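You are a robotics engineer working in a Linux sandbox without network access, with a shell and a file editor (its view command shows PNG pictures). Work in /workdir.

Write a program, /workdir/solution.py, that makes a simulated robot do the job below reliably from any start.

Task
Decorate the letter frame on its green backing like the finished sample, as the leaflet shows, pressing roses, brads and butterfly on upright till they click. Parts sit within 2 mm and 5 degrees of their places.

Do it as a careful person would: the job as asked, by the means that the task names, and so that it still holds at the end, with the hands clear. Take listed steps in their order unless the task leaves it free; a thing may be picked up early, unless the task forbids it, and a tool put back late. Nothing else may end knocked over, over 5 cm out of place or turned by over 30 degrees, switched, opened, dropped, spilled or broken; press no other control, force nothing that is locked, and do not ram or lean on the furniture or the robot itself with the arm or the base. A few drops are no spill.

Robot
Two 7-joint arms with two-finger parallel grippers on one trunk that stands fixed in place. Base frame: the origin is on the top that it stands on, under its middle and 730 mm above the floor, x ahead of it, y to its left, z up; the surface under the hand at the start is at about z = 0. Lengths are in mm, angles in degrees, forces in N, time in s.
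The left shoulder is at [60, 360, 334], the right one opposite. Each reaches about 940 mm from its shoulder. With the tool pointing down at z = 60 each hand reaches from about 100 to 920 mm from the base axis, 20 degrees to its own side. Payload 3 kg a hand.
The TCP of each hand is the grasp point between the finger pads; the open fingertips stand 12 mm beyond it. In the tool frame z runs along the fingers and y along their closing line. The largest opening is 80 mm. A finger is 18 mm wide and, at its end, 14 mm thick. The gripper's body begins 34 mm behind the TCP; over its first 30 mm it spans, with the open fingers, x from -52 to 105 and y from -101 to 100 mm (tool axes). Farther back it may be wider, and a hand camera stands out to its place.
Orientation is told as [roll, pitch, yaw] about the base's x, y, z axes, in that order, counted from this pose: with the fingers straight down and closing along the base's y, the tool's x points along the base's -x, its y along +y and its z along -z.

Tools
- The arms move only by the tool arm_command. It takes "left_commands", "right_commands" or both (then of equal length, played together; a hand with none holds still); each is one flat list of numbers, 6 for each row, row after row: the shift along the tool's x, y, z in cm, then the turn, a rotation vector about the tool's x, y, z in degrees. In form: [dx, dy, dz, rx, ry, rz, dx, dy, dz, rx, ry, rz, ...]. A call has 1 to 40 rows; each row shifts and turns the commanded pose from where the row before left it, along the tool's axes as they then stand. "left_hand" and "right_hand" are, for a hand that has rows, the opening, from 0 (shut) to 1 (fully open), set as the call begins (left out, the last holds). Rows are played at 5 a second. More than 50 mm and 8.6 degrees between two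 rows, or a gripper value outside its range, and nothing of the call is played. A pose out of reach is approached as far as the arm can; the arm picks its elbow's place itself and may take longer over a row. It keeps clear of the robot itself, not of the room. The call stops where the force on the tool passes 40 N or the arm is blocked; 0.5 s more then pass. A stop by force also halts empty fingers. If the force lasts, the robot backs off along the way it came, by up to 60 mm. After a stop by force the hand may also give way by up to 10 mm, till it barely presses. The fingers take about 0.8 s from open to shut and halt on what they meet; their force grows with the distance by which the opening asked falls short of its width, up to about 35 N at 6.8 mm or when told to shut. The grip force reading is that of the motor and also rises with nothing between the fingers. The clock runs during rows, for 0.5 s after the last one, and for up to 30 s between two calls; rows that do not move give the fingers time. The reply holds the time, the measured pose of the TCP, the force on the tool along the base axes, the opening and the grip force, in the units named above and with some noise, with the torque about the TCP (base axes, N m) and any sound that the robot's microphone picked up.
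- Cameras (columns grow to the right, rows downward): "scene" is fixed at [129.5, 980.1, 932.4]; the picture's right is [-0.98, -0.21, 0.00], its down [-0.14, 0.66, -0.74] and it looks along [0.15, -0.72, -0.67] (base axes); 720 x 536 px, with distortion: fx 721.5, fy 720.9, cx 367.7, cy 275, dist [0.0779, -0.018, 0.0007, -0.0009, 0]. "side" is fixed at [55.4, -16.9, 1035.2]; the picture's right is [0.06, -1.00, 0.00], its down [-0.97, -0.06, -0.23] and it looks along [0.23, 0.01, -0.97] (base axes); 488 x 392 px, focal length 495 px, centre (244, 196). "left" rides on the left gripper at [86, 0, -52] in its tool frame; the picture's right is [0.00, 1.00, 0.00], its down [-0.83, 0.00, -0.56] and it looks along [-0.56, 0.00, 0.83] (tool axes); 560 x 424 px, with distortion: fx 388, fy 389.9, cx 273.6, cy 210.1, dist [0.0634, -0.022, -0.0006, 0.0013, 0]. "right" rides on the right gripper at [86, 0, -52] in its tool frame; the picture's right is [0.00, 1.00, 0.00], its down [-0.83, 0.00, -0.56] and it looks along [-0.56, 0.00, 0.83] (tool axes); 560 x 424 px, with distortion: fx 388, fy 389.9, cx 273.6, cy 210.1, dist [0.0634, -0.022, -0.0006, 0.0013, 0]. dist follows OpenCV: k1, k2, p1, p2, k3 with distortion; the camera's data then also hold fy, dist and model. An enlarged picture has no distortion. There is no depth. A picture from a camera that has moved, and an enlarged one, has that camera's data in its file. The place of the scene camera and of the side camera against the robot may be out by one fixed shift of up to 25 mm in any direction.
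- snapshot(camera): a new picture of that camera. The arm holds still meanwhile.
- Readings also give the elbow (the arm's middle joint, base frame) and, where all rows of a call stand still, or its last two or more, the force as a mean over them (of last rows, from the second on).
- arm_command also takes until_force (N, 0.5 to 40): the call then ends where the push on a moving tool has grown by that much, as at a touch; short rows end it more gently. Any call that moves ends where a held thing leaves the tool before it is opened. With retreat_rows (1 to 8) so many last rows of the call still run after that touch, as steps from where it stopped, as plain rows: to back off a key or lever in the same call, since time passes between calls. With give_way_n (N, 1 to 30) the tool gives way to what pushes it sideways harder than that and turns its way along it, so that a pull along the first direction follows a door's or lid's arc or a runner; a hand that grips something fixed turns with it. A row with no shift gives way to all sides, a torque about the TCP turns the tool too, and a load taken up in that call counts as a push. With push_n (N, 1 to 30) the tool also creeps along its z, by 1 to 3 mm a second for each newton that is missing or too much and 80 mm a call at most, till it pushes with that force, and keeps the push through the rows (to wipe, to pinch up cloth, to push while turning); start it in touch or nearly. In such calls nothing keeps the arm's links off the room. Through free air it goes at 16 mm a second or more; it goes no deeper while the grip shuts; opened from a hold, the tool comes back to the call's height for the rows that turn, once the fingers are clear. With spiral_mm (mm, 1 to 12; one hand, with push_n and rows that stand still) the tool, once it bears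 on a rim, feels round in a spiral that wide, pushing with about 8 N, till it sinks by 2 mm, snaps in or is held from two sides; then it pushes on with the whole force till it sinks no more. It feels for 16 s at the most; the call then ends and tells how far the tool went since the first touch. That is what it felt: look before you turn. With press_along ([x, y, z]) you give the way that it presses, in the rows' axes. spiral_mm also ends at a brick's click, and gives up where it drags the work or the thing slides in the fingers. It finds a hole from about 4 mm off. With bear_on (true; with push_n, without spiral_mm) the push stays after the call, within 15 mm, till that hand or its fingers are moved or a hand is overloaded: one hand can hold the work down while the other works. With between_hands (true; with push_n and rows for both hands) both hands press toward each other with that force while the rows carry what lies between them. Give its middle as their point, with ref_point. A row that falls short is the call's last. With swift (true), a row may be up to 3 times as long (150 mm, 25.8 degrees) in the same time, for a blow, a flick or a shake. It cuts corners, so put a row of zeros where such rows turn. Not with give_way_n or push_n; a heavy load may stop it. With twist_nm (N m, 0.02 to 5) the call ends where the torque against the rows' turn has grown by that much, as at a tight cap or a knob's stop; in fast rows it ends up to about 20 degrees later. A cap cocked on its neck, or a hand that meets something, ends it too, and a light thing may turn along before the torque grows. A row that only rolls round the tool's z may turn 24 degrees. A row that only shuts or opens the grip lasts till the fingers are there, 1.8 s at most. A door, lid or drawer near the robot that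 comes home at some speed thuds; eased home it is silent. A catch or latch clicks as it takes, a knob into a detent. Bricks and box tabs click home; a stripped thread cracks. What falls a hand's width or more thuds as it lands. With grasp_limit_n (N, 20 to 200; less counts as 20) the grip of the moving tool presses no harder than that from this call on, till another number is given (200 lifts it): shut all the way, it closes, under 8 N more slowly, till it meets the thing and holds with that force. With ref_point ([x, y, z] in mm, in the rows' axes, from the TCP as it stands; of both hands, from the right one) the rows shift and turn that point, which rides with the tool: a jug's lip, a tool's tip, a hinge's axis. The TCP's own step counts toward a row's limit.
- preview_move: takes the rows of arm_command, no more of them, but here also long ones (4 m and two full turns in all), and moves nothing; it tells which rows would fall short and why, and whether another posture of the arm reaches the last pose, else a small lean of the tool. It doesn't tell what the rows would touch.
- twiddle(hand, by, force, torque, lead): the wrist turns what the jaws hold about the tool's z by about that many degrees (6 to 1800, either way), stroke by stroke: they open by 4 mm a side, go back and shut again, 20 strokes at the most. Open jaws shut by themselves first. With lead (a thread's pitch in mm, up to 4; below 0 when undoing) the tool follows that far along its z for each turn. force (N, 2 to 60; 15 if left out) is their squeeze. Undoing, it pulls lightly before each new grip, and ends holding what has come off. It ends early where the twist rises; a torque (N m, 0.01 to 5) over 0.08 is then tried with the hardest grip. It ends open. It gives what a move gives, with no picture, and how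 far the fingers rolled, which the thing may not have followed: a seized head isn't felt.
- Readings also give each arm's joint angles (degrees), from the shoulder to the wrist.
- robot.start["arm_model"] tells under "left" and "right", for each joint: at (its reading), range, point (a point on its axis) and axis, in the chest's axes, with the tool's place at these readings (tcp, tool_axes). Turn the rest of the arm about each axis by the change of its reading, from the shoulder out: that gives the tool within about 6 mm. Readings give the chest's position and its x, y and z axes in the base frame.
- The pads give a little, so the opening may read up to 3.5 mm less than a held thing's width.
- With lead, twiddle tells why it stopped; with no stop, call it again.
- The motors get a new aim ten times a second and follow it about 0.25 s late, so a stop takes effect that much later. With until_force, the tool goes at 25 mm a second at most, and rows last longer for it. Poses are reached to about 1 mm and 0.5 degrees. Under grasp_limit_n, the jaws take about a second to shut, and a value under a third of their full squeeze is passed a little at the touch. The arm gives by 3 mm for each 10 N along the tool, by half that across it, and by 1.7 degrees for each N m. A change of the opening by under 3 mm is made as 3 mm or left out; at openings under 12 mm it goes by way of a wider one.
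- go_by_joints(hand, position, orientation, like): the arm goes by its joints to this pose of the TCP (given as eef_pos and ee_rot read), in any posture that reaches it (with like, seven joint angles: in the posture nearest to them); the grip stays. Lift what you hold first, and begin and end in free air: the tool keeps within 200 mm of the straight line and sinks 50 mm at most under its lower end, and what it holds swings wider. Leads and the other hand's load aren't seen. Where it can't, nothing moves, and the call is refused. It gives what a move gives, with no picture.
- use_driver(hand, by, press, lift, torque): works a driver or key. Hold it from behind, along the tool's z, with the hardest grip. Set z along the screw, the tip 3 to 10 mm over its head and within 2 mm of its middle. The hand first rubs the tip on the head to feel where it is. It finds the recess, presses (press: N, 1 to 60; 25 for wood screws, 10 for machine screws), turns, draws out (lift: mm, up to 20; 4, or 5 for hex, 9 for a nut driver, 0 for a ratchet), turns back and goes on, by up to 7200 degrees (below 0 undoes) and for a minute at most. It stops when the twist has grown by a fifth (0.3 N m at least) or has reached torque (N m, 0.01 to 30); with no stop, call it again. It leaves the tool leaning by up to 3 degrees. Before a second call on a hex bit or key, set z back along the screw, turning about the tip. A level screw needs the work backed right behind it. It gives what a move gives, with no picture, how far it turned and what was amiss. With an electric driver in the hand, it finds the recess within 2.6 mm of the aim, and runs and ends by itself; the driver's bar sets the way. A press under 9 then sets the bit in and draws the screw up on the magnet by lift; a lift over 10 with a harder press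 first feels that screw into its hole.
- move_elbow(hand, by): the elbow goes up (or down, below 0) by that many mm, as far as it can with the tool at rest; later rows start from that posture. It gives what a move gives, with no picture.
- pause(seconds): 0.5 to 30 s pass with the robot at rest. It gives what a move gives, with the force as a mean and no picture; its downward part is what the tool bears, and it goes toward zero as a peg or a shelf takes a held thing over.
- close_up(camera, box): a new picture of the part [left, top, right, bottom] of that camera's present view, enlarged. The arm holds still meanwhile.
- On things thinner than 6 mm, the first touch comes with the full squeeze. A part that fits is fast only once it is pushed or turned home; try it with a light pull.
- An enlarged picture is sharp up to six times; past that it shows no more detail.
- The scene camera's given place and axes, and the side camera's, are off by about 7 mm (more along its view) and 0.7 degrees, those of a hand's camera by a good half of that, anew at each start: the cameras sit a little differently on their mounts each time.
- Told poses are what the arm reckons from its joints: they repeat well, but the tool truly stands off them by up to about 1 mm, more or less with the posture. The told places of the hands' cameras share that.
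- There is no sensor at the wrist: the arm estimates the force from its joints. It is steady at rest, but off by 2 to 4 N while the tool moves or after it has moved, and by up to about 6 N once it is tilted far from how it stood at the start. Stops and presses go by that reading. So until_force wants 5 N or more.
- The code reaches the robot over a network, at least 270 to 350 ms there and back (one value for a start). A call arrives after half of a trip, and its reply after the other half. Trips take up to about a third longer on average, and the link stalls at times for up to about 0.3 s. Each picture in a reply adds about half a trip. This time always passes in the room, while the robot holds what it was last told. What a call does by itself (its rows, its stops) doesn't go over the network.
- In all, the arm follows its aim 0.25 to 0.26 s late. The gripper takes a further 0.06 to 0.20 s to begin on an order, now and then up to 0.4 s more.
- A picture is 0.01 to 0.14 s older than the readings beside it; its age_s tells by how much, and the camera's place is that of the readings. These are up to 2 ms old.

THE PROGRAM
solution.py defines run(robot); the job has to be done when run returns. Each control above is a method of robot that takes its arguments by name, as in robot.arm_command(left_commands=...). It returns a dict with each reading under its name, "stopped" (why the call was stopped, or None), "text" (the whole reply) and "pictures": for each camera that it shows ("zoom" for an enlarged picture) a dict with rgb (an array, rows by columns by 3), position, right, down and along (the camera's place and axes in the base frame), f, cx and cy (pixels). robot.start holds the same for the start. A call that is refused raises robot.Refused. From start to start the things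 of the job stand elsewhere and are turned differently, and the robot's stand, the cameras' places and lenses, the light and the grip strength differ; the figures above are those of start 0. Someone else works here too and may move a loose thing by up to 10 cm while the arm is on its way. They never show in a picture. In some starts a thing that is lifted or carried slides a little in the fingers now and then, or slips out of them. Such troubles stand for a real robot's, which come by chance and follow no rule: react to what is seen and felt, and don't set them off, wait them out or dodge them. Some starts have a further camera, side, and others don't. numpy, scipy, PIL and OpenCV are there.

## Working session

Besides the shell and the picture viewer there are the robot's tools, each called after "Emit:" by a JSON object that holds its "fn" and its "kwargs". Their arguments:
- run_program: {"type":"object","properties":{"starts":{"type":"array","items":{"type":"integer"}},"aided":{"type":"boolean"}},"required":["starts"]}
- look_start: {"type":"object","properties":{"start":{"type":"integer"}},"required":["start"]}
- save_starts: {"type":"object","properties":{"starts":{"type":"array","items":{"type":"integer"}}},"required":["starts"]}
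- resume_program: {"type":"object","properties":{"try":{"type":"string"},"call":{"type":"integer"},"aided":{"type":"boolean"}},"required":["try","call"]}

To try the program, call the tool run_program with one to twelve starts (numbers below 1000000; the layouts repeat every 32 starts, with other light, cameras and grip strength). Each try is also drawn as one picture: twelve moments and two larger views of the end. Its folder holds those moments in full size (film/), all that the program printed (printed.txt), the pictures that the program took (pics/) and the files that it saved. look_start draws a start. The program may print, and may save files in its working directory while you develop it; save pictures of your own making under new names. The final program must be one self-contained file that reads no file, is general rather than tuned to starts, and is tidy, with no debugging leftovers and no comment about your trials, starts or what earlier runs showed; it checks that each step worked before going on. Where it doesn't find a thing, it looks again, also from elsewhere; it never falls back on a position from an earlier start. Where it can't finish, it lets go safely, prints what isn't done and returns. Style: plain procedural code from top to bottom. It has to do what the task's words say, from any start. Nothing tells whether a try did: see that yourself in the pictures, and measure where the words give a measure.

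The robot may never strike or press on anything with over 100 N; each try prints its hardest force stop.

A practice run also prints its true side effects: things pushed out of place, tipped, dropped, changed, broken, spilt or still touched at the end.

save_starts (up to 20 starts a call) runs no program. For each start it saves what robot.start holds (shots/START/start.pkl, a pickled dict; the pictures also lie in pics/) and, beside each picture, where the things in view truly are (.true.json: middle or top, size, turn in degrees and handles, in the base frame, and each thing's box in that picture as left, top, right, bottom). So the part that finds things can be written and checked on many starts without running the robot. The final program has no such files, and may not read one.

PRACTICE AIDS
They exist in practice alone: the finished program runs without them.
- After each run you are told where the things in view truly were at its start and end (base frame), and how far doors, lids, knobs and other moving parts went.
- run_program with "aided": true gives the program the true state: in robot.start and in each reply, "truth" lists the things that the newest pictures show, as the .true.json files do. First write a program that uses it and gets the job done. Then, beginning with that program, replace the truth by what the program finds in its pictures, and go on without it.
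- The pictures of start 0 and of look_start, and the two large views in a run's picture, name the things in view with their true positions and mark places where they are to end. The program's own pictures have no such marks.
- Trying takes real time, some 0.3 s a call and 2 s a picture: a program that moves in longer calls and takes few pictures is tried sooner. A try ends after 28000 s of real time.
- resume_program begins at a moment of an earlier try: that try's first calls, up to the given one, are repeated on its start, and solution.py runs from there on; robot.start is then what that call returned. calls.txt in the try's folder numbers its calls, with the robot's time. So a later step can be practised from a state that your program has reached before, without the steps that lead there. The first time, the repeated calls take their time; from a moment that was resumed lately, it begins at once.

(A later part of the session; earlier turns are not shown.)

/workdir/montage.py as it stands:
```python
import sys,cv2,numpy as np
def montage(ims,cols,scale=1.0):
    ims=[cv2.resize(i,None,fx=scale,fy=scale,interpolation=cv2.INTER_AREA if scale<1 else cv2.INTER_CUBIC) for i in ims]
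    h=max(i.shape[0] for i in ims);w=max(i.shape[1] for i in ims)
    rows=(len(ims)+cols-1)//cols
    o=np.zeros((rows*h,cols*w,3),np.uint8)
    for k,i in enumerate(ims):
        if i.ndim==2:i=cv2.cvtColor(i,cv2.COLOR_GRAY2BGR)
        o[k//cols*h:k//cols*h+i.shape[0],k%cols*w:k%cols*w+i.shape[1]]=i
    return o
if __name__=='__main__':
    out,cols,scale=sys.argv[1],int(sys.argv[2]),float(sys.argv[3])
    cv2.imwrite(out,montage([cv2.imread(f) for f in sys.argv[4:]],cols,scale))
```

```bash
cd /workdir; cat src/55_search.py; cat dev_head.py; cat vw.py
```

```text
# ---------------------------------------------------------------- looking round

SMALL_KINDS = [kind for kind in KINDS if kind != "frame"]
OVERVIEW = [(34, 0, 430), (20, 14, 400), (45, -11, 400)]
NEARER = [(34, 0, 300), (45, -11, 300), (15, 19, 300)]
PIXELS = np.stack(np.meshgrid(np.arange(560), np.arange(420)), -1)


def backing_axes(job, points):
    return (points - job.backing.p) @ job.backing.R


def level_at(job, points, margin=0.0):
    """The height of the table, the mat, the backing in its jig or the frame under each point."""
    q, m = backing_axes(job, points), 2 * margin
    level = np.where(within(q, 196 + m, 236 + m), 14.0, 6.0 * within(q, 720 + m, 320 + m, 0, -20))
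    if job.seats[0].part:
        level[within(q, 164 + m, 204 + m) & ~within(q, 76 - m, 112 - m, 0, 4)] = 22.0
    return level


def grounded(job, point):
    return np.r_[point[:2], level_at(job, point[None])]


def seated_parts(job):
    return [seat.part for seat in job.seats if seat.part]


def find_backing(job):
    """Finds the backing roughly, from above."""
    views = []
    for hand, y, yaw in (("left", -30, 0), ("right", -150, 30), ("left", 150, -30)):
        try:
            stand_to_see(job, [hand], np.array([320.0, y, 0]), OVERVIEW, [yaw, yaw - 30, yaw + 30])
            views.append(photograph(job, hand))
            job.backing.p, job.backing.R = spot_backing(views)
            return
        except Setback as trouble:
            print(f"Looking for the backing again: {trouble}")
    raise Setback("the backing was not found")


def calibrate_hand(job, hand):
    """Looks at the backing from five sides to learn the camera's mounting and colour cast, and the arm's offset."""
    views = []
    for yaws, stance in (([-90, -75, -105], (30, 0, 300)), ([-60, -75, -90, -45], (0, 40, 200)), ([0, 15, -15], (0, 34, 200)),
                         ([60, 75, 90, 45], (0, 40, 200)), ([90, 75, 60], (30, 0, 220))):
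        try:
            stand_to_see(job, [hand], job.backing.p, [stance], np.add(yaws, 35 * MIRROR[hand]))
            views.append(photograph(job, hand))
        except Setback as trouble:
            print(f"One view of the backing is left out: {trouble}")
    fits = [calibrate(views, job.backing.p, job.backing.R @ turn(2, flip)) for flip in (0, 180) if len(views) > 2]
    fix, (p, R), agreement = max(fits, key=lambda fit: fit[2], default=(None, (None, None), 0))
    if agreement < 0.5:
        raise Setback(f"the {hand} camera could not be calibrated")
    orange = shape_of([], at_heights(rectangle(76, 112, 0, 4), 0))
    for view in views:
        correct(view, fix)
    job.cast[hand] += np.median([tint_under(view, outline_of(view, orange, p, R)) for view in views], 0) - ORANGE_TINT
    job.fix[hand], job.backing.R = fix, R
    if not job.calibrated:
        job.backing.p = np.r_[p[:2], 14.0]
    job.bias[hand] += job.backing.p - p
    job.aim[hand] = (job.aim[hand][0] + job.backing.p - p, job.aim[hand][1])
    job.calibrated.append(hand)


def open_table(job, view):
    """A mask of where a picture shows the table, short of the display and the robot's feet."""
    places = on_level(view, PIXELS, 8)
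    free = (view.hidden == 0) & (room_distance(job, places) > 2) & (places[..., 0] > -40) & in_picture(view, PIXELS, 10)
    for z in (8, 70):
        for hand in HANDS:
            free &= column_distance(hand, on_level(view, PIXELS, z)) > -8 - z / 3
    return free


def busy_spots(view):
    """For each pixel, how much the picture round it changes in every direction, as it does at a small part."""
    tones = cv2.GaussianBlur(np.log(cv2.medianBlur(view.rgb, 5).astype(np.float32) + 20), (0, 0), 1.4)
    gx, gy = (cv2.Sobel(tones, -1, dx, 1 - dx, scale=1 / 8) for dx in (1, 0))
    size = (gx * gx + gy * gy).sum(2) + 0.025 ** 2
    xx, xy, yy = (cv2.GaussianBlur((a * b).sum(2) / size, (0, 0), 5) for a, b in ((gx, gx), (gx, gy), (gy, gy)))
    return (xx + yy) / 2 - np.hypot((xx - yy) / 2, xy)


def middle_of(part):
    return part.p + part.R @ SHAPES[part.kind].middle


def covers(part, point):
    q = (point - part.p) @ part.R
    if part.kind == "frame":
        return within(q, 170, 210) and not within(q, 66, 102, 0, 4)
    return norm((point - middle_of(part))[:2]) < 0.6 * SHAPES[part.kind].radius + 3


def footprint(part, centre):
    """A plan of a part in cells of a millimetre, round a point."""
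    shape = SHAPES[part.kind]
    return paint(np.zeros((300, 300), np.uint8), shape, (shape.cloud @ part.R.T + part.p - centre)[:, :2] + 150)


def exclude_each_other(a, b):
    """Whether two guesses claim the same spot. Two clear ones of different kinds may lie side by side."""
    if a.kind == b.kind == "frame":
        return True
    if not covers(a, middle_of(b)) and not covers(b, middle_of(a)):
        return False
    first, second = footprint(a, a.p), footprint(b, a.p)
    return a.kind == b.kind or min(a.share, b.share) < 0.55 or (first & second).sum() > 0.2 * min(first.sum(), second.sum())


def note_part(job, part):
    """Adds a part to the loose ones, unless a likelier one is known in the same place."""
    if any(norm(middle_of(other) - middle_of(part)) < 7 for other in seated_parts(job)[1:]):
        return
    rivals = [other for other in job.loose if exclude_each_other(part, other)]
    if all(other.merit < part.merit for other in rivals):
        for rival in rivals:
            forget(job, rival)
        job.loose.append(part)


def on_work(job, points):
    return within(backing_axes(job, points), 212, 252)


def loose_of(job, kind):
    return [part for part in job.loose if part.kind == kind]


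def shortage(job, kind):
    """How many more parts of a kind are needed than are known."""
    return sum(seat.kind == kind and not seat.part for seat in job.seats) - len(loose_of(job, kind))


def survey(job, hand, wanted):
    """Finds the loose parts in a hand camera's present view, enlarging every spot that is not yet explained.

    If one kind is wanted, the work is searched too, and the search ends with the first part of that kind.
    """
    view = photograph(job, hand)
    known = len(loose_of(job, wanted))
    frame = None if job.seats[0].part else spot_frame(view)
    if frame and within(backing_axes(job, frame.p), 1000, 560):
        note_part(job, frame)
    places = on_level(view, PIXELS, 12)
    spots = busy_spots(view) * open_table(job, view)
    spots *= spots > 0.24
    if wanted:
        spots *= (without(view, seated_parts(job)[1:], 3).hidden == 0) / (1 + norm(places - job.lost_at, axis=2) / 150)
    else:
        spots *= ~on_work(job, places)
    for _ in range(30):
        spots[without(view, job.loose, 9).hidden > 0] = 0
        if spots.max() == 0 or len(loose_of(job, wanted)) > known:
            return
        peak = np.array(np.unravel_index(spots.argmax(), spots.shape)[::-1])
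        point = grounded(job, on_level(view, peak, 12))
        point = grounded(job, on_level(view, peak, point[2] + 6))
        kinds = [wanted] if wanted in SMALL_KINDS and on_work(job, point) else SMALL_KINDS
        part = identify(without(photograph(job, hand, point, 130), job.loose), kinds, point, 12)
        if part and (part.share > 0.52 or not on_work(job, point)):
            note_part(job, part)
        cv2.circle(spots, peak.tolist(), 3 if part and not covers(part, point) else 12, 0, -1)


def look_over(job, hands, point, stances, yaws, wanted=None):
    try:
        survey(job, stand_to_see(job, hands, point, stances, yaws)[0], wanted)
    except Setback as trouble:
        print(f"One look over the table is left out: {trouble}")


def sweep(job, hand):
    """Looks over a hand's half of the table."""
    for side in (345, 115):
        point = np.array([300.0, job.backing.p[1] - MIRROR[hand] * side, 0])
        look_over(job, [hand], point, OVERVIEW, MIRROR[hand] * np.array([90, 75, 105, -90]))


def loose_part(job, kind):
    """The loose part of a kind to take next.

    It first looks for one that was just lost; if then none is known, at the parts that may have been mistaken, and all over.
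    """
    def look(point, stances):
        look_over(job, job.calibrated, point, stances, job.random.integers(0, 360, 8), kind)

    if job.lost_at is not None:
        for stances in (OVERVIEW, NEARER):
            if shortage(job, kind) > 0:
                look(job.lost_at, stances)
    doubtful = sorted((part for part in job.loose if shortage(job, part.kind) < 0), key=merit_of)
    for part in doubtful[:6]:
        if not loose_of(job, kind):
            lose(job, part, part.p)
            look(job.lost_at, NEARER)
    places = [np.array([x, job.backing.p[1] + y, 0]) for x in (170, 420) for y in (-450, -220, 0, 220, 450)]
    for place in sorted(places, key=lambda place: place[0] if job.lost_at is None else norm(place - job.lost_at)):
        if not loose_of(job, kind):
            job.lost_at = place
            look(place, NEARER)
    job.lost_at = None
    return max(loose_of(job, kind), key=lambda part: (on_work(job, part.p), part.merit), default=None)


def carry_work(job, base, p, R):
    """Gives the backing or the frame a new pose, and takes the rest of the work along."""
    origin, turned = base.p, turn(2, heading(R[:, 0]) - heading(base.R[:, 0]))
    for part in [job.backing] + seated_parts(job):
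        part.p, part.R = p + turned @ (part.p - origin), turned @ part.R


def fit_board(job, board, views, reach):
    """The pose of the backing or the frame in these pictures, past whatever sits on it; and the share of its edges seen."""
    views = [without(view, [part for part in seated_parts(job) if part is not board]) for view in views]
    p, R = np.r_[board.p[:2], 14.0], turn(2, heading(board.R[:, 0]))
    return refine(views, SHAPES[board.kind], p, R, [0.3, 0.3, 2, 50, 50, 0.3], (reach, reach, 1.5, 1, 1, 0.6, 0.4, 0.4))


def locate_work(job, views, reach):
    """Measures the work anew, as the arm now stands; tells whether it shows where it should."""
    base = job.seats[0].part or job.backing
    p, R, share = fit_board(job, base, views, reach)
    if share > 0.35:
        carry_work(job, base, p, R)
    return share > 0.35


def find_work(job):
    """Finds the work anew from above, in case it has been shifted."""
    hand = stand_to_see(job, job.calibrated, job.backing.p, OVERVIEW)[0]
    view = photograph(job, hand)
    frame = spot_frame(without(view, job.loose)) if job.seats[0].part else None
    if frame:
        carry_work(job, job.seats[0].part, np.r_[frame.p[:2], 14.0], turn(2, heading(frame.R[:, 0])))
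    locate_work(job, [view], 4)
import pickle,time,os,builtins,traceback
LOG=open('log.txt','a'); VF=open('views.pkl','ab'); TILES=[]; DEV=SimpleNamespace(n=0,job=None,t0=time.time())
np.set_printoptions(suppress=True,linewidth=200,precision=2)
def print(*a,**k): builtins.print(*a,**k,file=LOG,flush=True)
def r1(a,n=1): return str(np.round(np.asarray(a,float),n).tolist()).replace(' ','')
class Spy:
    def __init__(s,r): s.r=r; s.start=r.start; s.n=0; s.Refused=r.Refused
    def __getattr__(s,k):
        def f(**a):
            s.n+=1
            try: r=getattr(s.r,k)(**a)
            except s.Refused as e: print('REFUSED',k,e,{q:v for q,v in a.items() if 'commands' not in q}); raise
            if k in('snapshot','close_up','preview_move'): return r
            h=a.get('hand') or ('left' if 'left_commands' in a else 'right')
            extra=[l for l in r['text'].split('\n') if not l.startswith(('t:','left_','right_','chest','left joints allow','right joints allow'))]
            opts={k:round(v,2) if isinstance(v,float) else v for k,v in a.items() if k not in('hand','position','orientation','like') and 'commands' not in k}
            print(f"  [{s.n}] t{r.get('t')} {k[:3]} {h[0]} {r.get(h+'_eef_pos')} {r.get(h+'_ee_rot')} F{r.get(h+'_wrist_force')} o{r.get(h+'_opening')}/{r.get(h+'_finger_force')}".replace(', ',','),r1(r.get(h+'_joint angles'),0).replace('.0','') if k[0]=='g' else '',opts or '',*extra,'STOP' if r['stopped'] else '')
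            return r
        return f
def hook(name,after=None,before=None):
    f=globals()[name]
    def g(*a,**k):
        b=before(*a,**k) if before else None
        r=f(*a,**k)
        if after: after(r,b,*a,**k)
        return r
    globals()[name]=g
def tile(v,kind,p,R,text,size=200):
    px,n,d=expected_edges(v,SHAPES[kind],p,R); c=(px.min(0)+px.max(0))/2; k=size/(np.ptp(px,axis=0).max()*1.3+6)
    if kind in('frame','backing'): c,k=np.array([280,210]),size/560
    im=cv2.warpAffine(np.ascontiguousarray(v.rgb[...,::-1]),np.array([[k,0,size/2-c[0]*k],[0,k,size/2-c[1]*k]]),(size,size),flags=cv2.INTER_CUBIC)
    im=np.uint8(np.clip(255*(im/max(np.percentile(im,98),1))**.85,0,255))
    for q,r in zip((px-c)*k+size/2,d): cv2.circle(im,tuple(np.round(np.clip(q,-999,999)*8).astype(int).tolist()),4,(255,255,0) if r else (255,0,0),-1,cv2.LINE_AA,3)
    cv2.putText(im,f'{v.n} {text}',(2,12),0,.42,(0,0,0),3); cv2.putText(im,f'{v.n} {text}',(2,12),0,.42,(255,255,255))
    os.makedirs('tiles',exist_ok=True); cv2.imwrite(f'tiles/{v.n:03d}_{text.split()[0]}.png',im)
def desc(p): return f'{p.kind} {r1(p.p)} yaw {heading(p.R[:,0]):.1f} tilt {tilt_of(p.R):.1f}'
def a_job(job,b,robot): job.robot=Spy(robot); DEV.job=job
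def a_photo(v,b,job,hand,*a):
    DEV.n+=1; v.n=DEV.n; DEV.view=v
    pickle.dump(dict({k:x for k,x in vars(v).items() if k not in('tones','slopes','hidden','directions','rgb')},png=cv2.imencode('.png',v.rgb)[1],hand=hand,fix=job.fix[hand],call=job.robot.n,
        parts=[(q.kind,q.p,q.R) for q in job.loose],seated=[(q.kind,q.p,q.R) for q in seated_parts(job)],backing=(job.backing.p,job.backing.R)),VF); VF.flush()
def a_ident(r,b,v,kinds,point,reach):
    print('ident',v.n,len(kinds),r1(point,0),r and f'{desc(r)} m{r.merit:.0f} s{r.share:.2f} o{r.off:.2f}')
    if r: tile(v,r.kind,r.p,r.R,'id '+r.kind)
def a_measure(r,b,views,part):
    print('measure',[v.n for v in views],desc(part),f's{r:.2f} moved',r1(part.p-b[0],2),r1(twist_of(part.R@b[1].T)))
    for v in views: tile(v,part.kind,part.p,part.R,'ms '+part.kind)
def a_settle(r,b,job,views,part):
    if part.p is not b[0]: print('settle',desc(part))
def a_hold(r,b,job,*a):
    h=job.held.hold; m=SHAPES[job.held.kind].middle
    print('hold',DEV.view.n,job.held.kind,'shift',r1(h[0]+h[1]@m-b[0]-b[1]@m,2),'turn',r1(twist_of(h[1]@b[1].T)),f's{job.held.share:.2f}','at',r1(h[0]),'axis',r1(h[1][:,2],3)); tile(DEV.view,job.held.kind,job.held.p,job.held.R,'hold')
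def a_board(r,b,job,q,views,*a):
    print('base',[v.n for v in views],q.kind,r1(r[0],2),round(heading(r[1][:,0]),2),'moved',r1(r[0]-q.p,2),f's{r[2]:.2f}'); tile(views[-1],q.kind,r[0],r[1],'base')
def a_plan(p,b,job,part,seat,*a): print('plan',part.kind,p.hand,r1(p.p),'yaw',round(heading(-p.R[:,0])),'lean',round(np.degrees(np.arctan2(p.R[2,0],-p.R[2,2]))),'w',round(p.width,1),'cost',round(p.cost,1),'direct' if p.turns is not None else 'STAGE')
def a_fill(r,b,job,seat):
    e=''
    if seat.part:
        p,R=seat_pose(job,seat); q=seat.part; e=f"{r1((q.p-p)@R,2)} yaw {wrap(heading(R.T@q.R[:,0]),KINDS[q.kind].period):.1f} tilt {tilt_of(q.R):.1f} {r1(misplacement(job,seat,q))} s{q.share:.2f} {seat.flaw or ''}"
    print('SEAT',seat.kind,r1(seat.place,0),'t',job.now['t'],'real',round(time.time()-DEV.t0),'cpu',round(time.process_time()),'call',job.robot.n,'OK' if seat.part else 'MISSING',e)
hook('new_job',a_job); hook('photograph',a_photo); hook('identify',a_ident)
hook('measure',a_measure,lambda v,p:(p.p,p.R)); hook('settle',a_settle,lambda j,v,p:(p.p,p.R)); hook('sense_hold',a_hold,lambda job,*a:job.held.hold)
hook('fit_board',a_board); hook('best_plan',a_plan); hook('fill',a_fill)
hook('lower_onto_pegs',None,lambda job,seat,p,R:print('goal',r1(p-job.bias[job.hand])))
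hook('inspect',lambda r,b,job,seat,part:print('inspect',desc(part),f's{part.share:.2f}',r1(misplacement(job,seat,part)),'clicked' if job.clicked else ''))
hook('calibrate_hand',lambda r,b,job,h:print('CAL',h,job.fix[h],job.bias[h],job.cast[h],job.backing.p))
hook('sweep',lambda r,b,job,h:print('LOOSE',len(job.loose),[(p.kind,r1(p.p,0),round(tilt_of(p.R)),round(p.merit)) for p in job.loose]))
_run=run
def run(robot):
    try: _run(robot)
    except BaseException: print(traceback.format_exc()); builtins.print(traceback.format_exc()[-600:])
def a_recover(job):
    DEV.setbacks=getattr(DEV,'setbacks',0)+1
    if DEV.setbacks>DEV.most or job.now['t']>DEV.longest: raise KeyboardInterrupt('too many setbacks')
DEV.most=10; DEV.longest=1500
hook('recover',None,a_recover)
import build,pickle,cv2,glob,numpy as np,sys
from montage import montage
S=build.load(); globals().update({k:v for k,v in S.__dict__.items() if not k.startswith('__')})
np.set_printoptions(suppress=True,linewidth=170,precision=2)
_C={}
def rundir(r): return sorted(glob.glob(f'/workdir/runs/*{r}'))[-1]
def raws(r):
    if r not in _C:
        f=open(rundir(r)+'/views.pkl','rb'); L={}
        while True:
            try: d=pickle.load(f); L[d['n']]=d
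            except EOFError: break
        _C[r]=L
    return _C[r]
def V(r,n):
    d=raws(r)[n]; A=CAMERA_AXES@d['tool'][1].T
    v=view_of(dict(rgb=cv2.imdecode(d['png'],1),f=d['f'],cx=d['centre'][0],cy=d['centre'][1],right=A[0],down=A[1],along=A[2]),d['fix'],d['cast'],d['tool'][0],d['opening']); v.n=n; v.hand=d['hand']; return v
def pic(v,parts=(),text=None):
    im=np.ascontiguousarray(v.rgb[...,::-1]).copy()
    for g in parts:
        px,n,d=expected_edges(v,SHAPES[g.kind],g.p,g.R)
        for q,r in zip(px,d): cv2.circle(im,tuple(np.round(np.clip(q,-999,999)*8).astype(int).tolist()),7,(255,255,0) if r else (255,0,0),-1,cv2.LINE_AA,3)
    cv2.putText(im,str(v.n if text is None else text),(4,20),0,.7,(255,255,255),2); return im
def desc(p): return f'{p.kind} {p.p.round(1)} yaw {heading(p.R[:,0]):.1f} tilt {tilt_of(p.R):.1f}'+(f' m{p.merit:.0f} s{p.share:.2f} o{p.off:.2f}' if hasattr(p,'share') else '')
def P(kind,p,yaw=0,R=None): return SimpleNamespace(kind=kind,p=np.array(p,float),R=turn(2,yaw) if R is None else R)
if __name__=='__main__':
    r=sys.argv[1]; ns=[int(a) for a in sys.argv[2:]]
    cv2.imwrite('v/a.png',montage([pic(V(r,n)) for n in ns],min(3,len(ns)),1 if len(ns)<3 else .75))
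```

```bash
cd /workdir; for s in 70 71 74 77 81 82 96 101; do echo "=== $s"; grep -E 'SEAT|Setback|REFUSED|Not done|All parts' runs/020_start$s/log.txt | sed 's/real.*call/call/' | cut -c1-170; done
```

```text
=== 70
SEAT frame [0.0,0.0,0.0] t 155.6 call 97 OK [0.0,0.0,0.0] yaw -0.1 tilt 0.0 [0.0,0.4,0.1] s0.85 
Setback: the curled swirl has slipped out of the fingers
SEAT curled swirl [-65.0,70.0,8.0] t 232.4 call 146 OK [0.0,0.0,0.0] yaw 0.0 tilt 0.7 [0.0,0.1,0.0] s0.89 
REFUSED go_by_joints it found no way there; nothing moved {'hand': 'right', 'position': [305.6049088036576, -179.07557591950584, 166.9146607390593], 'orientation': [0.070
SEAT long swirl [65.0,-60.0,8.0] t 274.5 call 171 OK [0.0,0.0,0.0] yaw -0.2 tilt 0.0 [0.0,0.1,0.2] s0.85 
Setback: the letter has slid in the fingers
Setback: the letter is not where it was seen
SEAT letter [0.0,0.0,0.0] t 364.1 call 228 OK [0.0,0.0,0.0] yaw 0.1 tilt 0.0 [0.0,0.1,0.1] s0.74 
SEAT butterfly [0.0,81.0,8.0] t 455.8 call 281 OK [0.0,0.0,0.0] yaw -0.0 tilt 0.0 [0.0,0.1,0.0] s0.72 
SEAT collar [60.0,40.0,8.0] t 496.0 call 305 OK [0.0,0.0,0.0] yaw 0.1 tilt 0.0 [0.0,0.0,0.1] s0.84 
SEAT collar [-60.0,-26.0,8.0] t 563.0 call 345 OK [0.0,0.0,0.0] yaw -0.6 tilt 0.0 [0.1,0.4,0.6] s0.82 
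SEAT pearl [70.0,78.0,8.0] t 601.9 call 370 OK [0.0,0.0,0.0] yaw -0.2 tilt 0.1 [0.0,0.0,0.2] s0.81 
SEAT pearl [47.0,89.0,8.0] t 645.0 call 396 OK [0.0,0.0,0.0] yaw -0.4 tilt 0.0 [0.0,0.0,0.4] s0.83 
SEAT brass brad [-20.0,-75.0,8.0] t 692.1 call 425 OK [0.0,0.0,0.0] yaw -0.2 tilt 0.0 [0.0,0.1,0.2] s0.86 
SEAT steel brad [4.0,-75.0,8.0] t 740.2 call 453 OK [0.0,0.0,0.0] yaw -0.3 tilt 0.0 [0.0,0.1,0.3] s0.83 
REFUSED go_by_joints it found no way there; nothing moved {'hand': 'right', 'position': [274.5899190709457, -117.17619188017883, 167.68719729263225], 'orientation': [-0.2
SEAT steel brad [28.0,-75.0,8.0] t 784.7 call 480 OK [0.0,0.0,0.0] yaw -9.6 tilt 0.0 [0.0,0.0,9.6] s0.75 seems to sit turned
SEAT teal rose [-62.0,21.0,8.0] t 860.4 call 524 OK [0.0,0.0,0.0] yaw -0.4 tilt 0.0 [0.0,0.1,0.4] s0.77 
SEAT teal rose [63.0,-5.0,8.0] t 939.4 call 569 OK [0.0,0.0,0.0] yaw -2.9 tilt 0.8 [0.0,0.1,2.9] s0.78 
SEAT teal rose [-55.0,-78.0,8.0] t 1044.3 call 631 OK [0.0,0.0,0.0] yaw -0.4 tilt 0.0 [0.0,0.0,0.4] s0.80 
SEAT pink rose [60.0,40.0,16.0] t 1123.0 call 676 OK [0.0,0.0,0.0] yaw -0.2 tilt 0.0 [0.0,0.1,0.2] s0.82 
SEAT cream rose [-60.0,-26.0,16.0] t 1175.2 call 706 OK [0.0,0.0,0.0] yaw 0.2 tilt 0.6 [0.0,0.1,0.2] s0.69 
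Not done: the steel brad at [28.0, -75.0] seems to sit turned
=== 71
SEAT frame [0.0,0.0,0.0] t 148.7 call 98 OK [0.0,0.0,0.0] yaw 0.0 tilt 0.5 [0.0,0.6,0.0] s0.89 
SEAT curled swirl [-65.0,70.0,8.0] t 183.6 call 120 OK [0.0,0.0,0.0] yaw 0.6 tilt 0.6 [0.0,0.1,0.6] s0.87 
SEAT long swirl [65.0,-60.0,8.0] t 217.6 call 142 OK [0.0,0.0,0.0] yaw -0.5 tilt 0.0 [0.0,0.0,0.5] s0.84 
SEAT letter [0.0,0.0,0.0] t 247.8 call 163 OK [0.0,0.0,0.0] yaw -0.1 tilt 0.0 [0.0,0.0,0.1] s0.74 
SEAT butterfly [0.0,81.0,8.0] t 336.4 call 217 OK [0.0,0.0,0.0] yaw -0.2 tilt 0.0 [0.0,0.1,0.2] s0.75 
SEAT collar [60.0,40.0,8.0] t 374.9 call 241 OK [0.0,0.0,0.0] yaw -0.5 tilt 0.4 [0.0,0.0,0.5] s0.67 
SEAT collar [-60.0,-26.0,8.0] t 413.1 call 265 OK [0.0,0.0,0.0] yaw 0.5 tilt 0.0 [0.0,0.2,0.5] s0.86 
SEAT pearl [70.0,78.0,8.0] t 528.0 call 332 OK [0.0,0.0,0.0] yaw 0.0 tilt 0.9 [0.1,0.0,0.0] s0.83 
SEAT pearl [47.0,89.0,8.0] t 615.8 call 381 OK [0.0,0.0,0.0] yaw 0.3 tilt 0.0 [0.0,0.0,0.3] s0.82 
SEAT brass brad [-20.0,-75.0,8.0] t 655.4 call 407 OK [0.0,0.0,0.0] yaw 0.4 tilt 1.0 [0.1,0.1,0.4] s0.88 
SEAT steel brad [4.0,-75.0,8.0] t 729.6 call 453 OK [0.0,0.0,0.0] yaw 1.6 tilt 0.0 [0.0,0.1,1.6] s0.79 
SEAT steel brad [28.0,-75.0,8.0] t 805.4 call 501 OK [0.0,0.0,0.0] yaw -1.1 tilt 0.0 [0.1,0.1,1.1] s0.79 
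SEAT teal rose [-62.0,21.0,8.0] t 846.2 call 527 OK [0.0,0.0,0.0] yaw -1.9 tilt 0.2 [0.0,0.0,1.9] s0.77 
SEAT teal rose [63.0,-5.0,8.0] t 888.6 call 553 OK [0.0,0.0,0.0] yaw -0.2 tilt 0.0 [0.0,0.0,0.2] s0.80 
SEAT teal rose [-55.0,-78.0,8.0] t 964.8 call 599 OK [0.0,0.0,0.0] yaw -0.3 tilt 1.1 [0.1,0.1,0.3] s0.82 
SEAT pink rose [60.0,40.0,16.0] t 1040.5 call 643 OK [0.0,0.0,0.0] yaw -0.1 tilt 0.2 [0.0,0.0,0.1] s0.78 
Setback: the cream rose has slipped out of the fingers
Setback: the cream rose does not sit on its pegs
Setback: the cream rose is not where it was seen
Setback: there is no way to grip the cream rose
SEAT cream rose [-60.0,-26.0,16.0] t 1523.9 call 1097 MISSING 
Not done: the cream rose at [-60.0, -26.0] is missing
=== 74
SEAT frame [0.0,0.0,0.0] t 155.7 call 98 OK [0.0,0.0,0.0] yaw 0.2 tilt 0.3 [0.0,0.3,0.2] s0.89 
Setback: the curled swirl does not show as it should
SEAT curled swirl [-65.0,70.0,8.0] t 217.6 call 134 OK [0.0,0.0,0.0] yaw 0.0 tilt 0.1 [0.0,0.0,0.0] s0.85 
SEAT long swirl [65.0,-60.0,8.0] t 301.1 call 183 OK [0.0,0.0,0.0] yaw 0.0 tilt 0.5 [0.0,0.1,0.0] s0.87 
SEAT letter [0.0,0.0,0.0] t 334.0 call 204 OK [0.0,0.0,0.0] yaw 0.4 tilt 0.0 [0.0,0.1,0.4] s0.74 
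SEAT butterfly [0.0,81.0,8.0] t 427.6 call 258 OK [0.0,0.0,0.0] yaw -0.2 tilt 0.0 [0.0,0.0,0.2] s0.76 
SEAT collar [60.0,40.0,8.0] t 497.3 call 300 OK [0.0,0.0,0.0] yaw 0.5 tilt 0.4 [0.0,0.0,0.5] s0.72 
SEAT collar [-60.0,-26.0,8.0] t 533.6 call 322 OK [0.0,0.0,0.0] yaw 0.1 tilt 0.0 [0.0,0.1,0.1] s0.82 
SEAT pearl [70.0,78.0,8.0] t 573.7 call 347 OK [0.0,0.0,0.0] yaw -0.1 tilt 0.0 [0.0,0.0,0.1] s0.76 
SEAT pearl [47.0,89.0,8.0] t 621.9 call 375 OK [0.0,0.0,0.0] yaw 0.0 tilt 0.0 [0.0,0.0,0.0] s0.88 
SEAT brass brad [-20.0,-75.0,8.0] t 665.7 call 402 OK [0.0,0.0,0.0] yaw 0.3 tilt 0.0 [0.0,0.0,0.3] s0.86 
SEAT steel brad [4.0,-75.0,8.0] t 709.6 call 430 OK [0.0,0.0,0.0] yaw 0.4 tilt 0.0 [0.0,0.0,0.4] s0.73 
SEAT steel brad [28.0,-75.0,8.0] t 752.6 call 456 OK [0.0,0.0,0.0] yaw -0.4 tilt 0.0 [0.0,0.0,0.4] s0.73 
SEAT teal rose [-62.0,21.0,8.0] t 799.2 call 483 OK [0.0,0.0,0.0] yaw -0.1 tilt 0.6 [0.0,0.1,0.1] s0.82 
SEAT teal rose [63.0,-5.0,8.0] t 837.9 call 508 OK [0.0,0.0,0.0] yaw -0.5 tilt 0.0 [0.0,0.0,0.5] s0.83 
SEAT teal rose [-55.0,-78.0,8.0] t 874.1 call 531 OK [0.0,0.0,0.0] yaw -1.3 tilt 0.0 [0.0,0.0,1.3] s0.71 
SEAT pink rose [60.0,40.0,16.0] t 910.1 call 554 OK [0.0,0.0,0.0] yaw -0.1 tilt 0.0 [0.0,0.0,0.1] s0.80 
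Setback: the fingers did not close on the cream rose as they should
Setback: the fingers did not close on the cream rose as they should
SEAT cream rose [-60.0,-26.0,16.0] t 1011.1 call 614 OK [0.0,0.0,0.0] yaw -0.8 tilt 0.2 [0.0,0.0,0.8] s0.70 
All parts are in place.
=== 77
SEAT frame [0.0,0.0,0.0] t 144.6 call 94 OK [0.0,0.0,0.0] yaw -0.2 tilt 1.1 [0.0,1.4,0.2] s0.69 
SEAT curled swirl [-65.0,70.0,8.0] t 215.4 call 136 OK [0.0,0.0,0.0] yaw 0.6 tilt 0.0 [0.0,0.3,0.6] s0.80 
SEAT long swirl [65.0,-60.0,8.0] t 258.1 call 161 OK [0.0,0.0,0.0] yaw 0.5 tilt 0.6 [0.0,0.1,0.5] s0.86 
SEAT letter [0.0,0.0,0.0] t 296.5 call 185 OK [0.0,0.0,0.0] yaw -0.9 tilt 1.0 [0.1,0.4,0.9] s0.61 
SEAT butterfly [0.0,81.0,8.0] t 442.4 call 274 OK [0.0,0.0,0.0] yaw 0.1 tilt 0.5 [0.0,0.0,0.1] s0.71 
SEAT collar [60.0,40.0,8.0] t 473.2 call 295 OK [0.0,0.0,0.0] yaw -1.1 tilt 0.0 [0.0,0.1,1.1] s0.80 
Setback: the collar has slid in the fingers
Setback: the collar is not where it was seen
Setback: there is no way to grip the collar
Setback: there is no way to grip the collar
Setback: there is no way to grip the collar
Setback: there is no settled way to grip the collar
Setback: there is no settled way to grip the collar
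REFUSED go_by_joints it found no way there; nothing moved {'hand': 'left', 'position': [260.2535632205806, -383.76825163755353, 166.6002598755413], 'orientation': [-7.204
Setback: the fingers did not close on the collar as they should
Setback: the fingers did not close on the collar as they should
REFUSED go_by_joints it found no way there; nothing moved {'hand': 'left', 'position': [265.9649571331749, -396.2572306842189, 150.14548772442356], 'orientation': [2.2727
Setback: the arm did not get to its place
Setback: the fingers did not close on the collar as they should
    raise Setback(f"the fingers did not close on the {part.kind} as they should")
<run_path>.Setback: the fingers did not close on the collar as they should
=== 81
SEAT frame [0.0,0.0,0.0] t 171.5 call 102 OK [0.0,0.0,0.0] yaw -0.2 tilt 0.7 [0.0,0.7,0.2] s0.89 
SEAT curled swirl [-65.0,70.0,8.0] t 205.4 call 123 OK [0.0,0.0,0.0] yaw 0.4 tilt 0.5 [0.0,0.1,0.4] s0.89 
REFUSED go_by_joints it found no way there; nothing moved {'hand': 'right', 'position': [274.8296803598536, -127.77337326911262, 166.3008448972739], 'orientation': [-0.37
SEAT long swirl [65.0,-60.0,8.0] t 245.4 call 147 OK [0.0,0.0,0.0] yaw 0.2 tilt 0.7 [0.0,0.2,0.2] s0.83 
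SEAT letter [0.0,0.0,0.0] t 282.3 call 170 OK [0.0,0.0,0.0] yaw -0.1 tilt 0.7 [0.0,0.3,0.1] s0.77 
REFUSED go_by_joints it found no way there; nothing moved {'hand': 'left', 'position': [186.8346818457072, 48.32182075408497, 153.34841181568865], 'orientation': [7.42532
SEAT butterfly [0.0,81.0,8.0] t 348.1 call 207 OK [0.0,0.0,0.0] yaw 0.1 tilt 0.9 [0.1,0.2,0.1] s0.70 
SEAT collar [60.0,40.0,8.0] t 382.9 call 228 OK [0.0,0.0,0.0] yaw 0.1 tilt 0.0 [0.0,0.2,0.1] s0.79 
Setback: there is no settled way to grip the collar
Setback: there is no settled way to grip the collar
SEAT collar [-60.0,-26.0,8.0] t 553.5 call 327 OK [0.0,0.0,0.0] yaw 0.3 tilt 0.0 [0.0,0.3,0.3] s0.85 
SEAT pearl [70.0,78.0,8.0] t 593.8 call 352 OK [0.0,0.0,0.0] yaw 0.1 tilt 0.0 [0.0,0.0,0.1] s0.80 
SEAT pearl [47.0,89.0,8.0] t 632.7 call 376 OK [0.0,0.0,0.0] yaw 0.1 tilt 0.2 [0.0,0.0,0.1] s0.83 
SEAT brass brad [-20.0,-75.0,8.0] t 675.9 call 402 OK [0.0,0.0,0.0] yaw 0.1 tilt 0.7 [0.0,0.0,0.1] s0.86 
SEAT steel brad [4.0,-75.0,8.0] t 755.2 call 447 OK [0.0,0.0,0.0] yaw 0.9 tilt 0.5 [0.0,0.0,0.9] s0.76 
SEAT steel brad [28.0,-75.0,8.0] t 850.0 call 500 OK [0.0,0.0,0.0] yaw 0.7 tilt 0.4 [0.0,0.0,0.7] s0.80 
SEAT teal rose [-62.0,21.0,8.0] t 904.8 call 530 OK [0.0,0.0,0.0] yaw 0.1 tilt 0.0 [0.0,0.0,0.1] s0.79 
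SEAT teal rose [63.0,-5.0,8.0] t 946.2 call 555 OK [0.0,0.0,0.0] yaw -0.0 tilt 0.8 [0.0,0.1,0.0] s0.76 
SEAT teal rose [-55.0,-78.0,8.0] t 1021.4 call 599 OK [0.0,0.0,0.0] yaw -0.5 tilt 0.0 [0.0,0.0,0.5] s0.73 
SEAT pink rose [60.0,40.0,16.0] t 1094.4 call 642 OK [0.0,0.0,0.0] yaw -0.4 tilt 0.0 [0.1,0.1,0.4] s0.77 
Setback: the cream rose does not sit on its pegs
SEAT cream rose [-60.0,-26.0,16.0] t 1179.1 call 695 OK [0.0,0.0,0.0] yaw -1.1 tilt 0.7 [0.1,0.1,1.1] s0.67 
All parts are in place.
=== 82
SEAT frame [0.0,0.0,0.0] t 133.9 call 90 OK [0.0,0.0,0.0] yaw 0.2 tilt 0.0 [0.0,0.5,0.2] s0.85 
SEAT curled swirl [-65.0,70.0,8.0] t 166.2 call 111 OK [0.0,0.0,0.0] yaw 0.3 tilt 0.0 [0.0,0.1,0.3] s0.87 
SEAT long swirl [65.0,-60.0,8.0] t 210.5 call 138 OK [0.0,0.0,0.0] yaw 0.3 tilt 0.5 [0.0,0.1,0.3] s0.81 
SEAT letter [0.0,0.0,0.0] t 248.4 call 162 OK [0.0,0.0,0.0] yaw 0.1 tilt 0.5 [0.0,0.1,0.1] s0.77 
SEAT butterfly [0.0,81.0,8.0] t 330.0 call 212 OK [0.0,0.0,0.0] yaw 0.2 tilt 0.0 [0.0,0.0,0.2] s0.76 
SEAT collar [60.0,40.0,8.0] t 368.2 call 235 OK [0.0,0.0,0.0] yaw -0.9 tilt 0.0 [0.0,0.0,0.9] s0.48 
SEAT collar [-60.0,-26.0,8.0] t 401.3 call 256 OK [0.0,0.0,0.0] yaw 0.4 tilt 0.0 [0.0,0.1,0.4] s0.82 
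SEAT pearl [70.0,78.0,8.0] t 446.3 call 283 OK [0.0,0.0,0.0] yaw 0.2 tilt 0.0 [0.1,0.0,0.2] s0.79 
SEAT pearl [47.0,89.0,8.0] t 485.2 call 308 OK [0.0,0.0,0.0] yaw 0.1 tilt 0.0 [0.0,0.0,0.1] s0.82 
SEAT brass brad [-20.0,-75.0,8.0] t 527.3 call 334 OK [0.0,0.0,0.0] yaw 0.2 tilt 0.0 [0.0,0.0,0.2] s0.84 
Setback: there is no settled way to grip the steel brad
SEAT steel brad [4.0,-75.0,8.0] t 638.9 call 400 OK [0.0,0.0,0.0] yaw -1.2 tilt 0.0 [0.0,0.0,1.2] s0.77 
SEAT steel brad [28.0,-75.0,8.0] t 675.8 call 424 OK [0.0,0.0,0.0] yaw -0.2 tilt 0.8 [0.0,0.1,0.2] s0.84 
SEAT teal rose [-62.0,21.0,8.0] t 753.9 call 469 OK [0.0,0.0,0.0] yaw -0.2 tilt 0.0 [0.0,0.1,0.2] s0.73 
SEAT teal rose [63.0,-5.0,8.0] t 796.1 call 495 OK [0.0,0.0,0.0] yaw 0.5 tilt 0.5 [0.0,0.0,0.5] s0.77 
SEAT teal rose [-55.0,-78.0,8.0] t 835.1 call 520 OK [0.0,0.0,0.0] yaw -0.1 tilt 0.0 [0.0,0.0,0.1] s0.74 
SEAT pink rose [60.0,40.0,16.0] t 868.5 call 542 OK [0.0,0.0,0.0] yaw 0.4 tilt 0.6 [0.0,0.1,0.4] s0.73 
SEAT cream rose [-60.0,-26.0,16.0] t 943.8 call 589 OK [0.0,0.0,0.0] yaw 0.5 tilt 0.0 [0.0,0.1,0.5] s0.63 
All parts are in place.
=== 96
SEAT frame [0.0,0.0,0.0] t 160.1 call 98 OK [0.0,0.0,0.0] yaw -0.3 tilt 1.0 [0.0,1.3,0.3] s0.87 
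Setback: the fingers did not close on the curled swirl as they should
Setback: there is no way to grip the curled swirl
Setback: there is no way to grip the curled swirl
Setback: there is no way to grip the curled swirl
Setback: there is no way to grip the curled swirl
Setback: there is no way to grip the curled swirl
Setback: there is no way to grip the curled swirl
Setback: there is no way to grip the curled swirl
Setback: there is no way to grip the curled swirl
Setback: there is no way to grip the curled swirl
REFUSED go_by_joints it found no way there; nothing moved {'hand': 'left', 'position': [207.1295986142648, -335.9535627267473, 339.0592534969558], 'orientation': [1.98784
Setback: there is no way to grip the curled swirl
    raise Setback(f"there is no way to grip the {part.kind}")
<run_path>.Setback: there is no way to grip the curled swirl
=== 101
SEAT frame [0.0,0.0,0.0] t 145.0 call 92 OK [0.0,0.0,0.0] yaw 0.0 tilt 0.8 [0.0,1.1,0.0] s0.87 
SEAT curled swirl [-65.0,70.0,8.0] t 192.0 call 118 OK [0.0,0.0,0.0] yaw 0.6 tilt 0.0 [0.0,0.1,0.6] s0.89 
Setback: the fingers did not get down to the long swirl
Setback: the fingers did not get down to the long swirl
Setback: the fingers did not get down to the long swirl
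SEAT long swirl [65.0,-60.0,8.0] t 282.1 call 169 OK [0.0,0.0,0.0] yaw 0.2 tilt 0.6 [0.0,0.2,0.2] s0.86 
SEAT letter [0.0,0.0,0.0] t 321.3 call 192 OK [0.0,0.0,0.0] yaw 0.1 tilt 0.9 [0.1,0.5,0.1] s0.81 
SEAT butterfly [0.0,81.0,8.0] t 404.9 call 242 OK [0.0,0.0,0.0] yaw 0.2 tilt 0.2 [0.0,0.0,0.2] s0.78 
SEAT collar [60.0,40.0,8.0] t 438.6 call 263 OK [0.0,0.0,0.0] yaw 0.3 tilt 0.0 [0.0,0.2,0.3] s0.81 
SEAT collar [-60.0,-26.0,8.0] t 482.2 call 288 OK [0.0,0.0,0.0] yaw -0.1 tilt 0.7 [0.0,0.1,0.1] s0.83 
SEAT pearl [70.0,78.0,8.0] t 526.2 call 314 OK [0.0,0.0,0.0] yaw -0.0 tilt 0.2 [0.0,0.0,0.0] s0.81 
SEAT pearl [47.0,89.0,8.0] t 581.2 call 347 OK [0.0,0.0,0.0] yaw 0.3 tilt 0.4 [0.0,0.0,0.3] s0.87 
SEAT brass brad [-20.0,-75.0,8.0] t 626.9 call 374 OK [0.0,0.0,0.0] yaw 0.1 tilt 0.4 [0.0,0.0,0.1] s0.87 
Setback: the steel brad does not sit on its pegs
SEAT steel brad [4.0,-75.0,8.0] t 711.4 call 427 OK [0.0,0.0,0.0] yaw 1.5 tilt 0.5 [0.0,0.0,1.5] s0.82 
Setback: the fingers did not get down to the steel brad
Setback: the fingers did not get down to the steel brad
SEAT steel brad [28.0,-75.0,8.0] t 860.6 call 512 OK [0.0,0.0,0.0] yaw -9.9 tilt 0.0 [0.0,0.0,9.9] s0.75 seems to sit turned
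REFUSED go_by_joints it found no way there; nothing moved {'hand': 'left', 'position': [228.43810809849182, -314.0313193770641, 154.267477336839], 'orientation': [-0.1499
REFUSED go_by_joints it found no way there; nothing moved {'hand': 'left', 'position': [252.86914963571786, -326.2640746859936, 153.71237845678013], 'orientation': [-0.00
SEAT teal rose [-62.0,21.0,8.0] t 930.1 call 550 OK [0.0,0.0,0.0] yaw -0.1 tilt 0.6 [0.1,0.1,0.1] s0.83 
SEAT teal rose [63.0,-5.0,8.0] t 974.8 call 576 OK [0.0,0.0,0.0] yaw 0.4 tilt 0.0 [0.0,0.0,0.4] s0.82 
SEAT teal rose [-55.0,-78.0,8.0] t 1063.2 call 624 OK [0.0,0.0,0.0] yaw -0.3 tilt 0.0 [0.0,0.0,0.3] s0.78 
SEAT pink rose [60.0,40.0,16.0] t 1104.3 call 649 OK [0.0,0.0,0.0] yaw 0.0 tilt 0.0 [0.0,0.1,0.0] s0.81 
SEAT cream rose [-60.0,-26.0,16.0] t 1153.3 call 678 OK [0.0,0.0,0.0] yaw 0.7 tilt 0.4 [0.0,0.0,0.7] s0.67 
Not done: the steel brad at [28.0, -75.0] seems to sit turned
```

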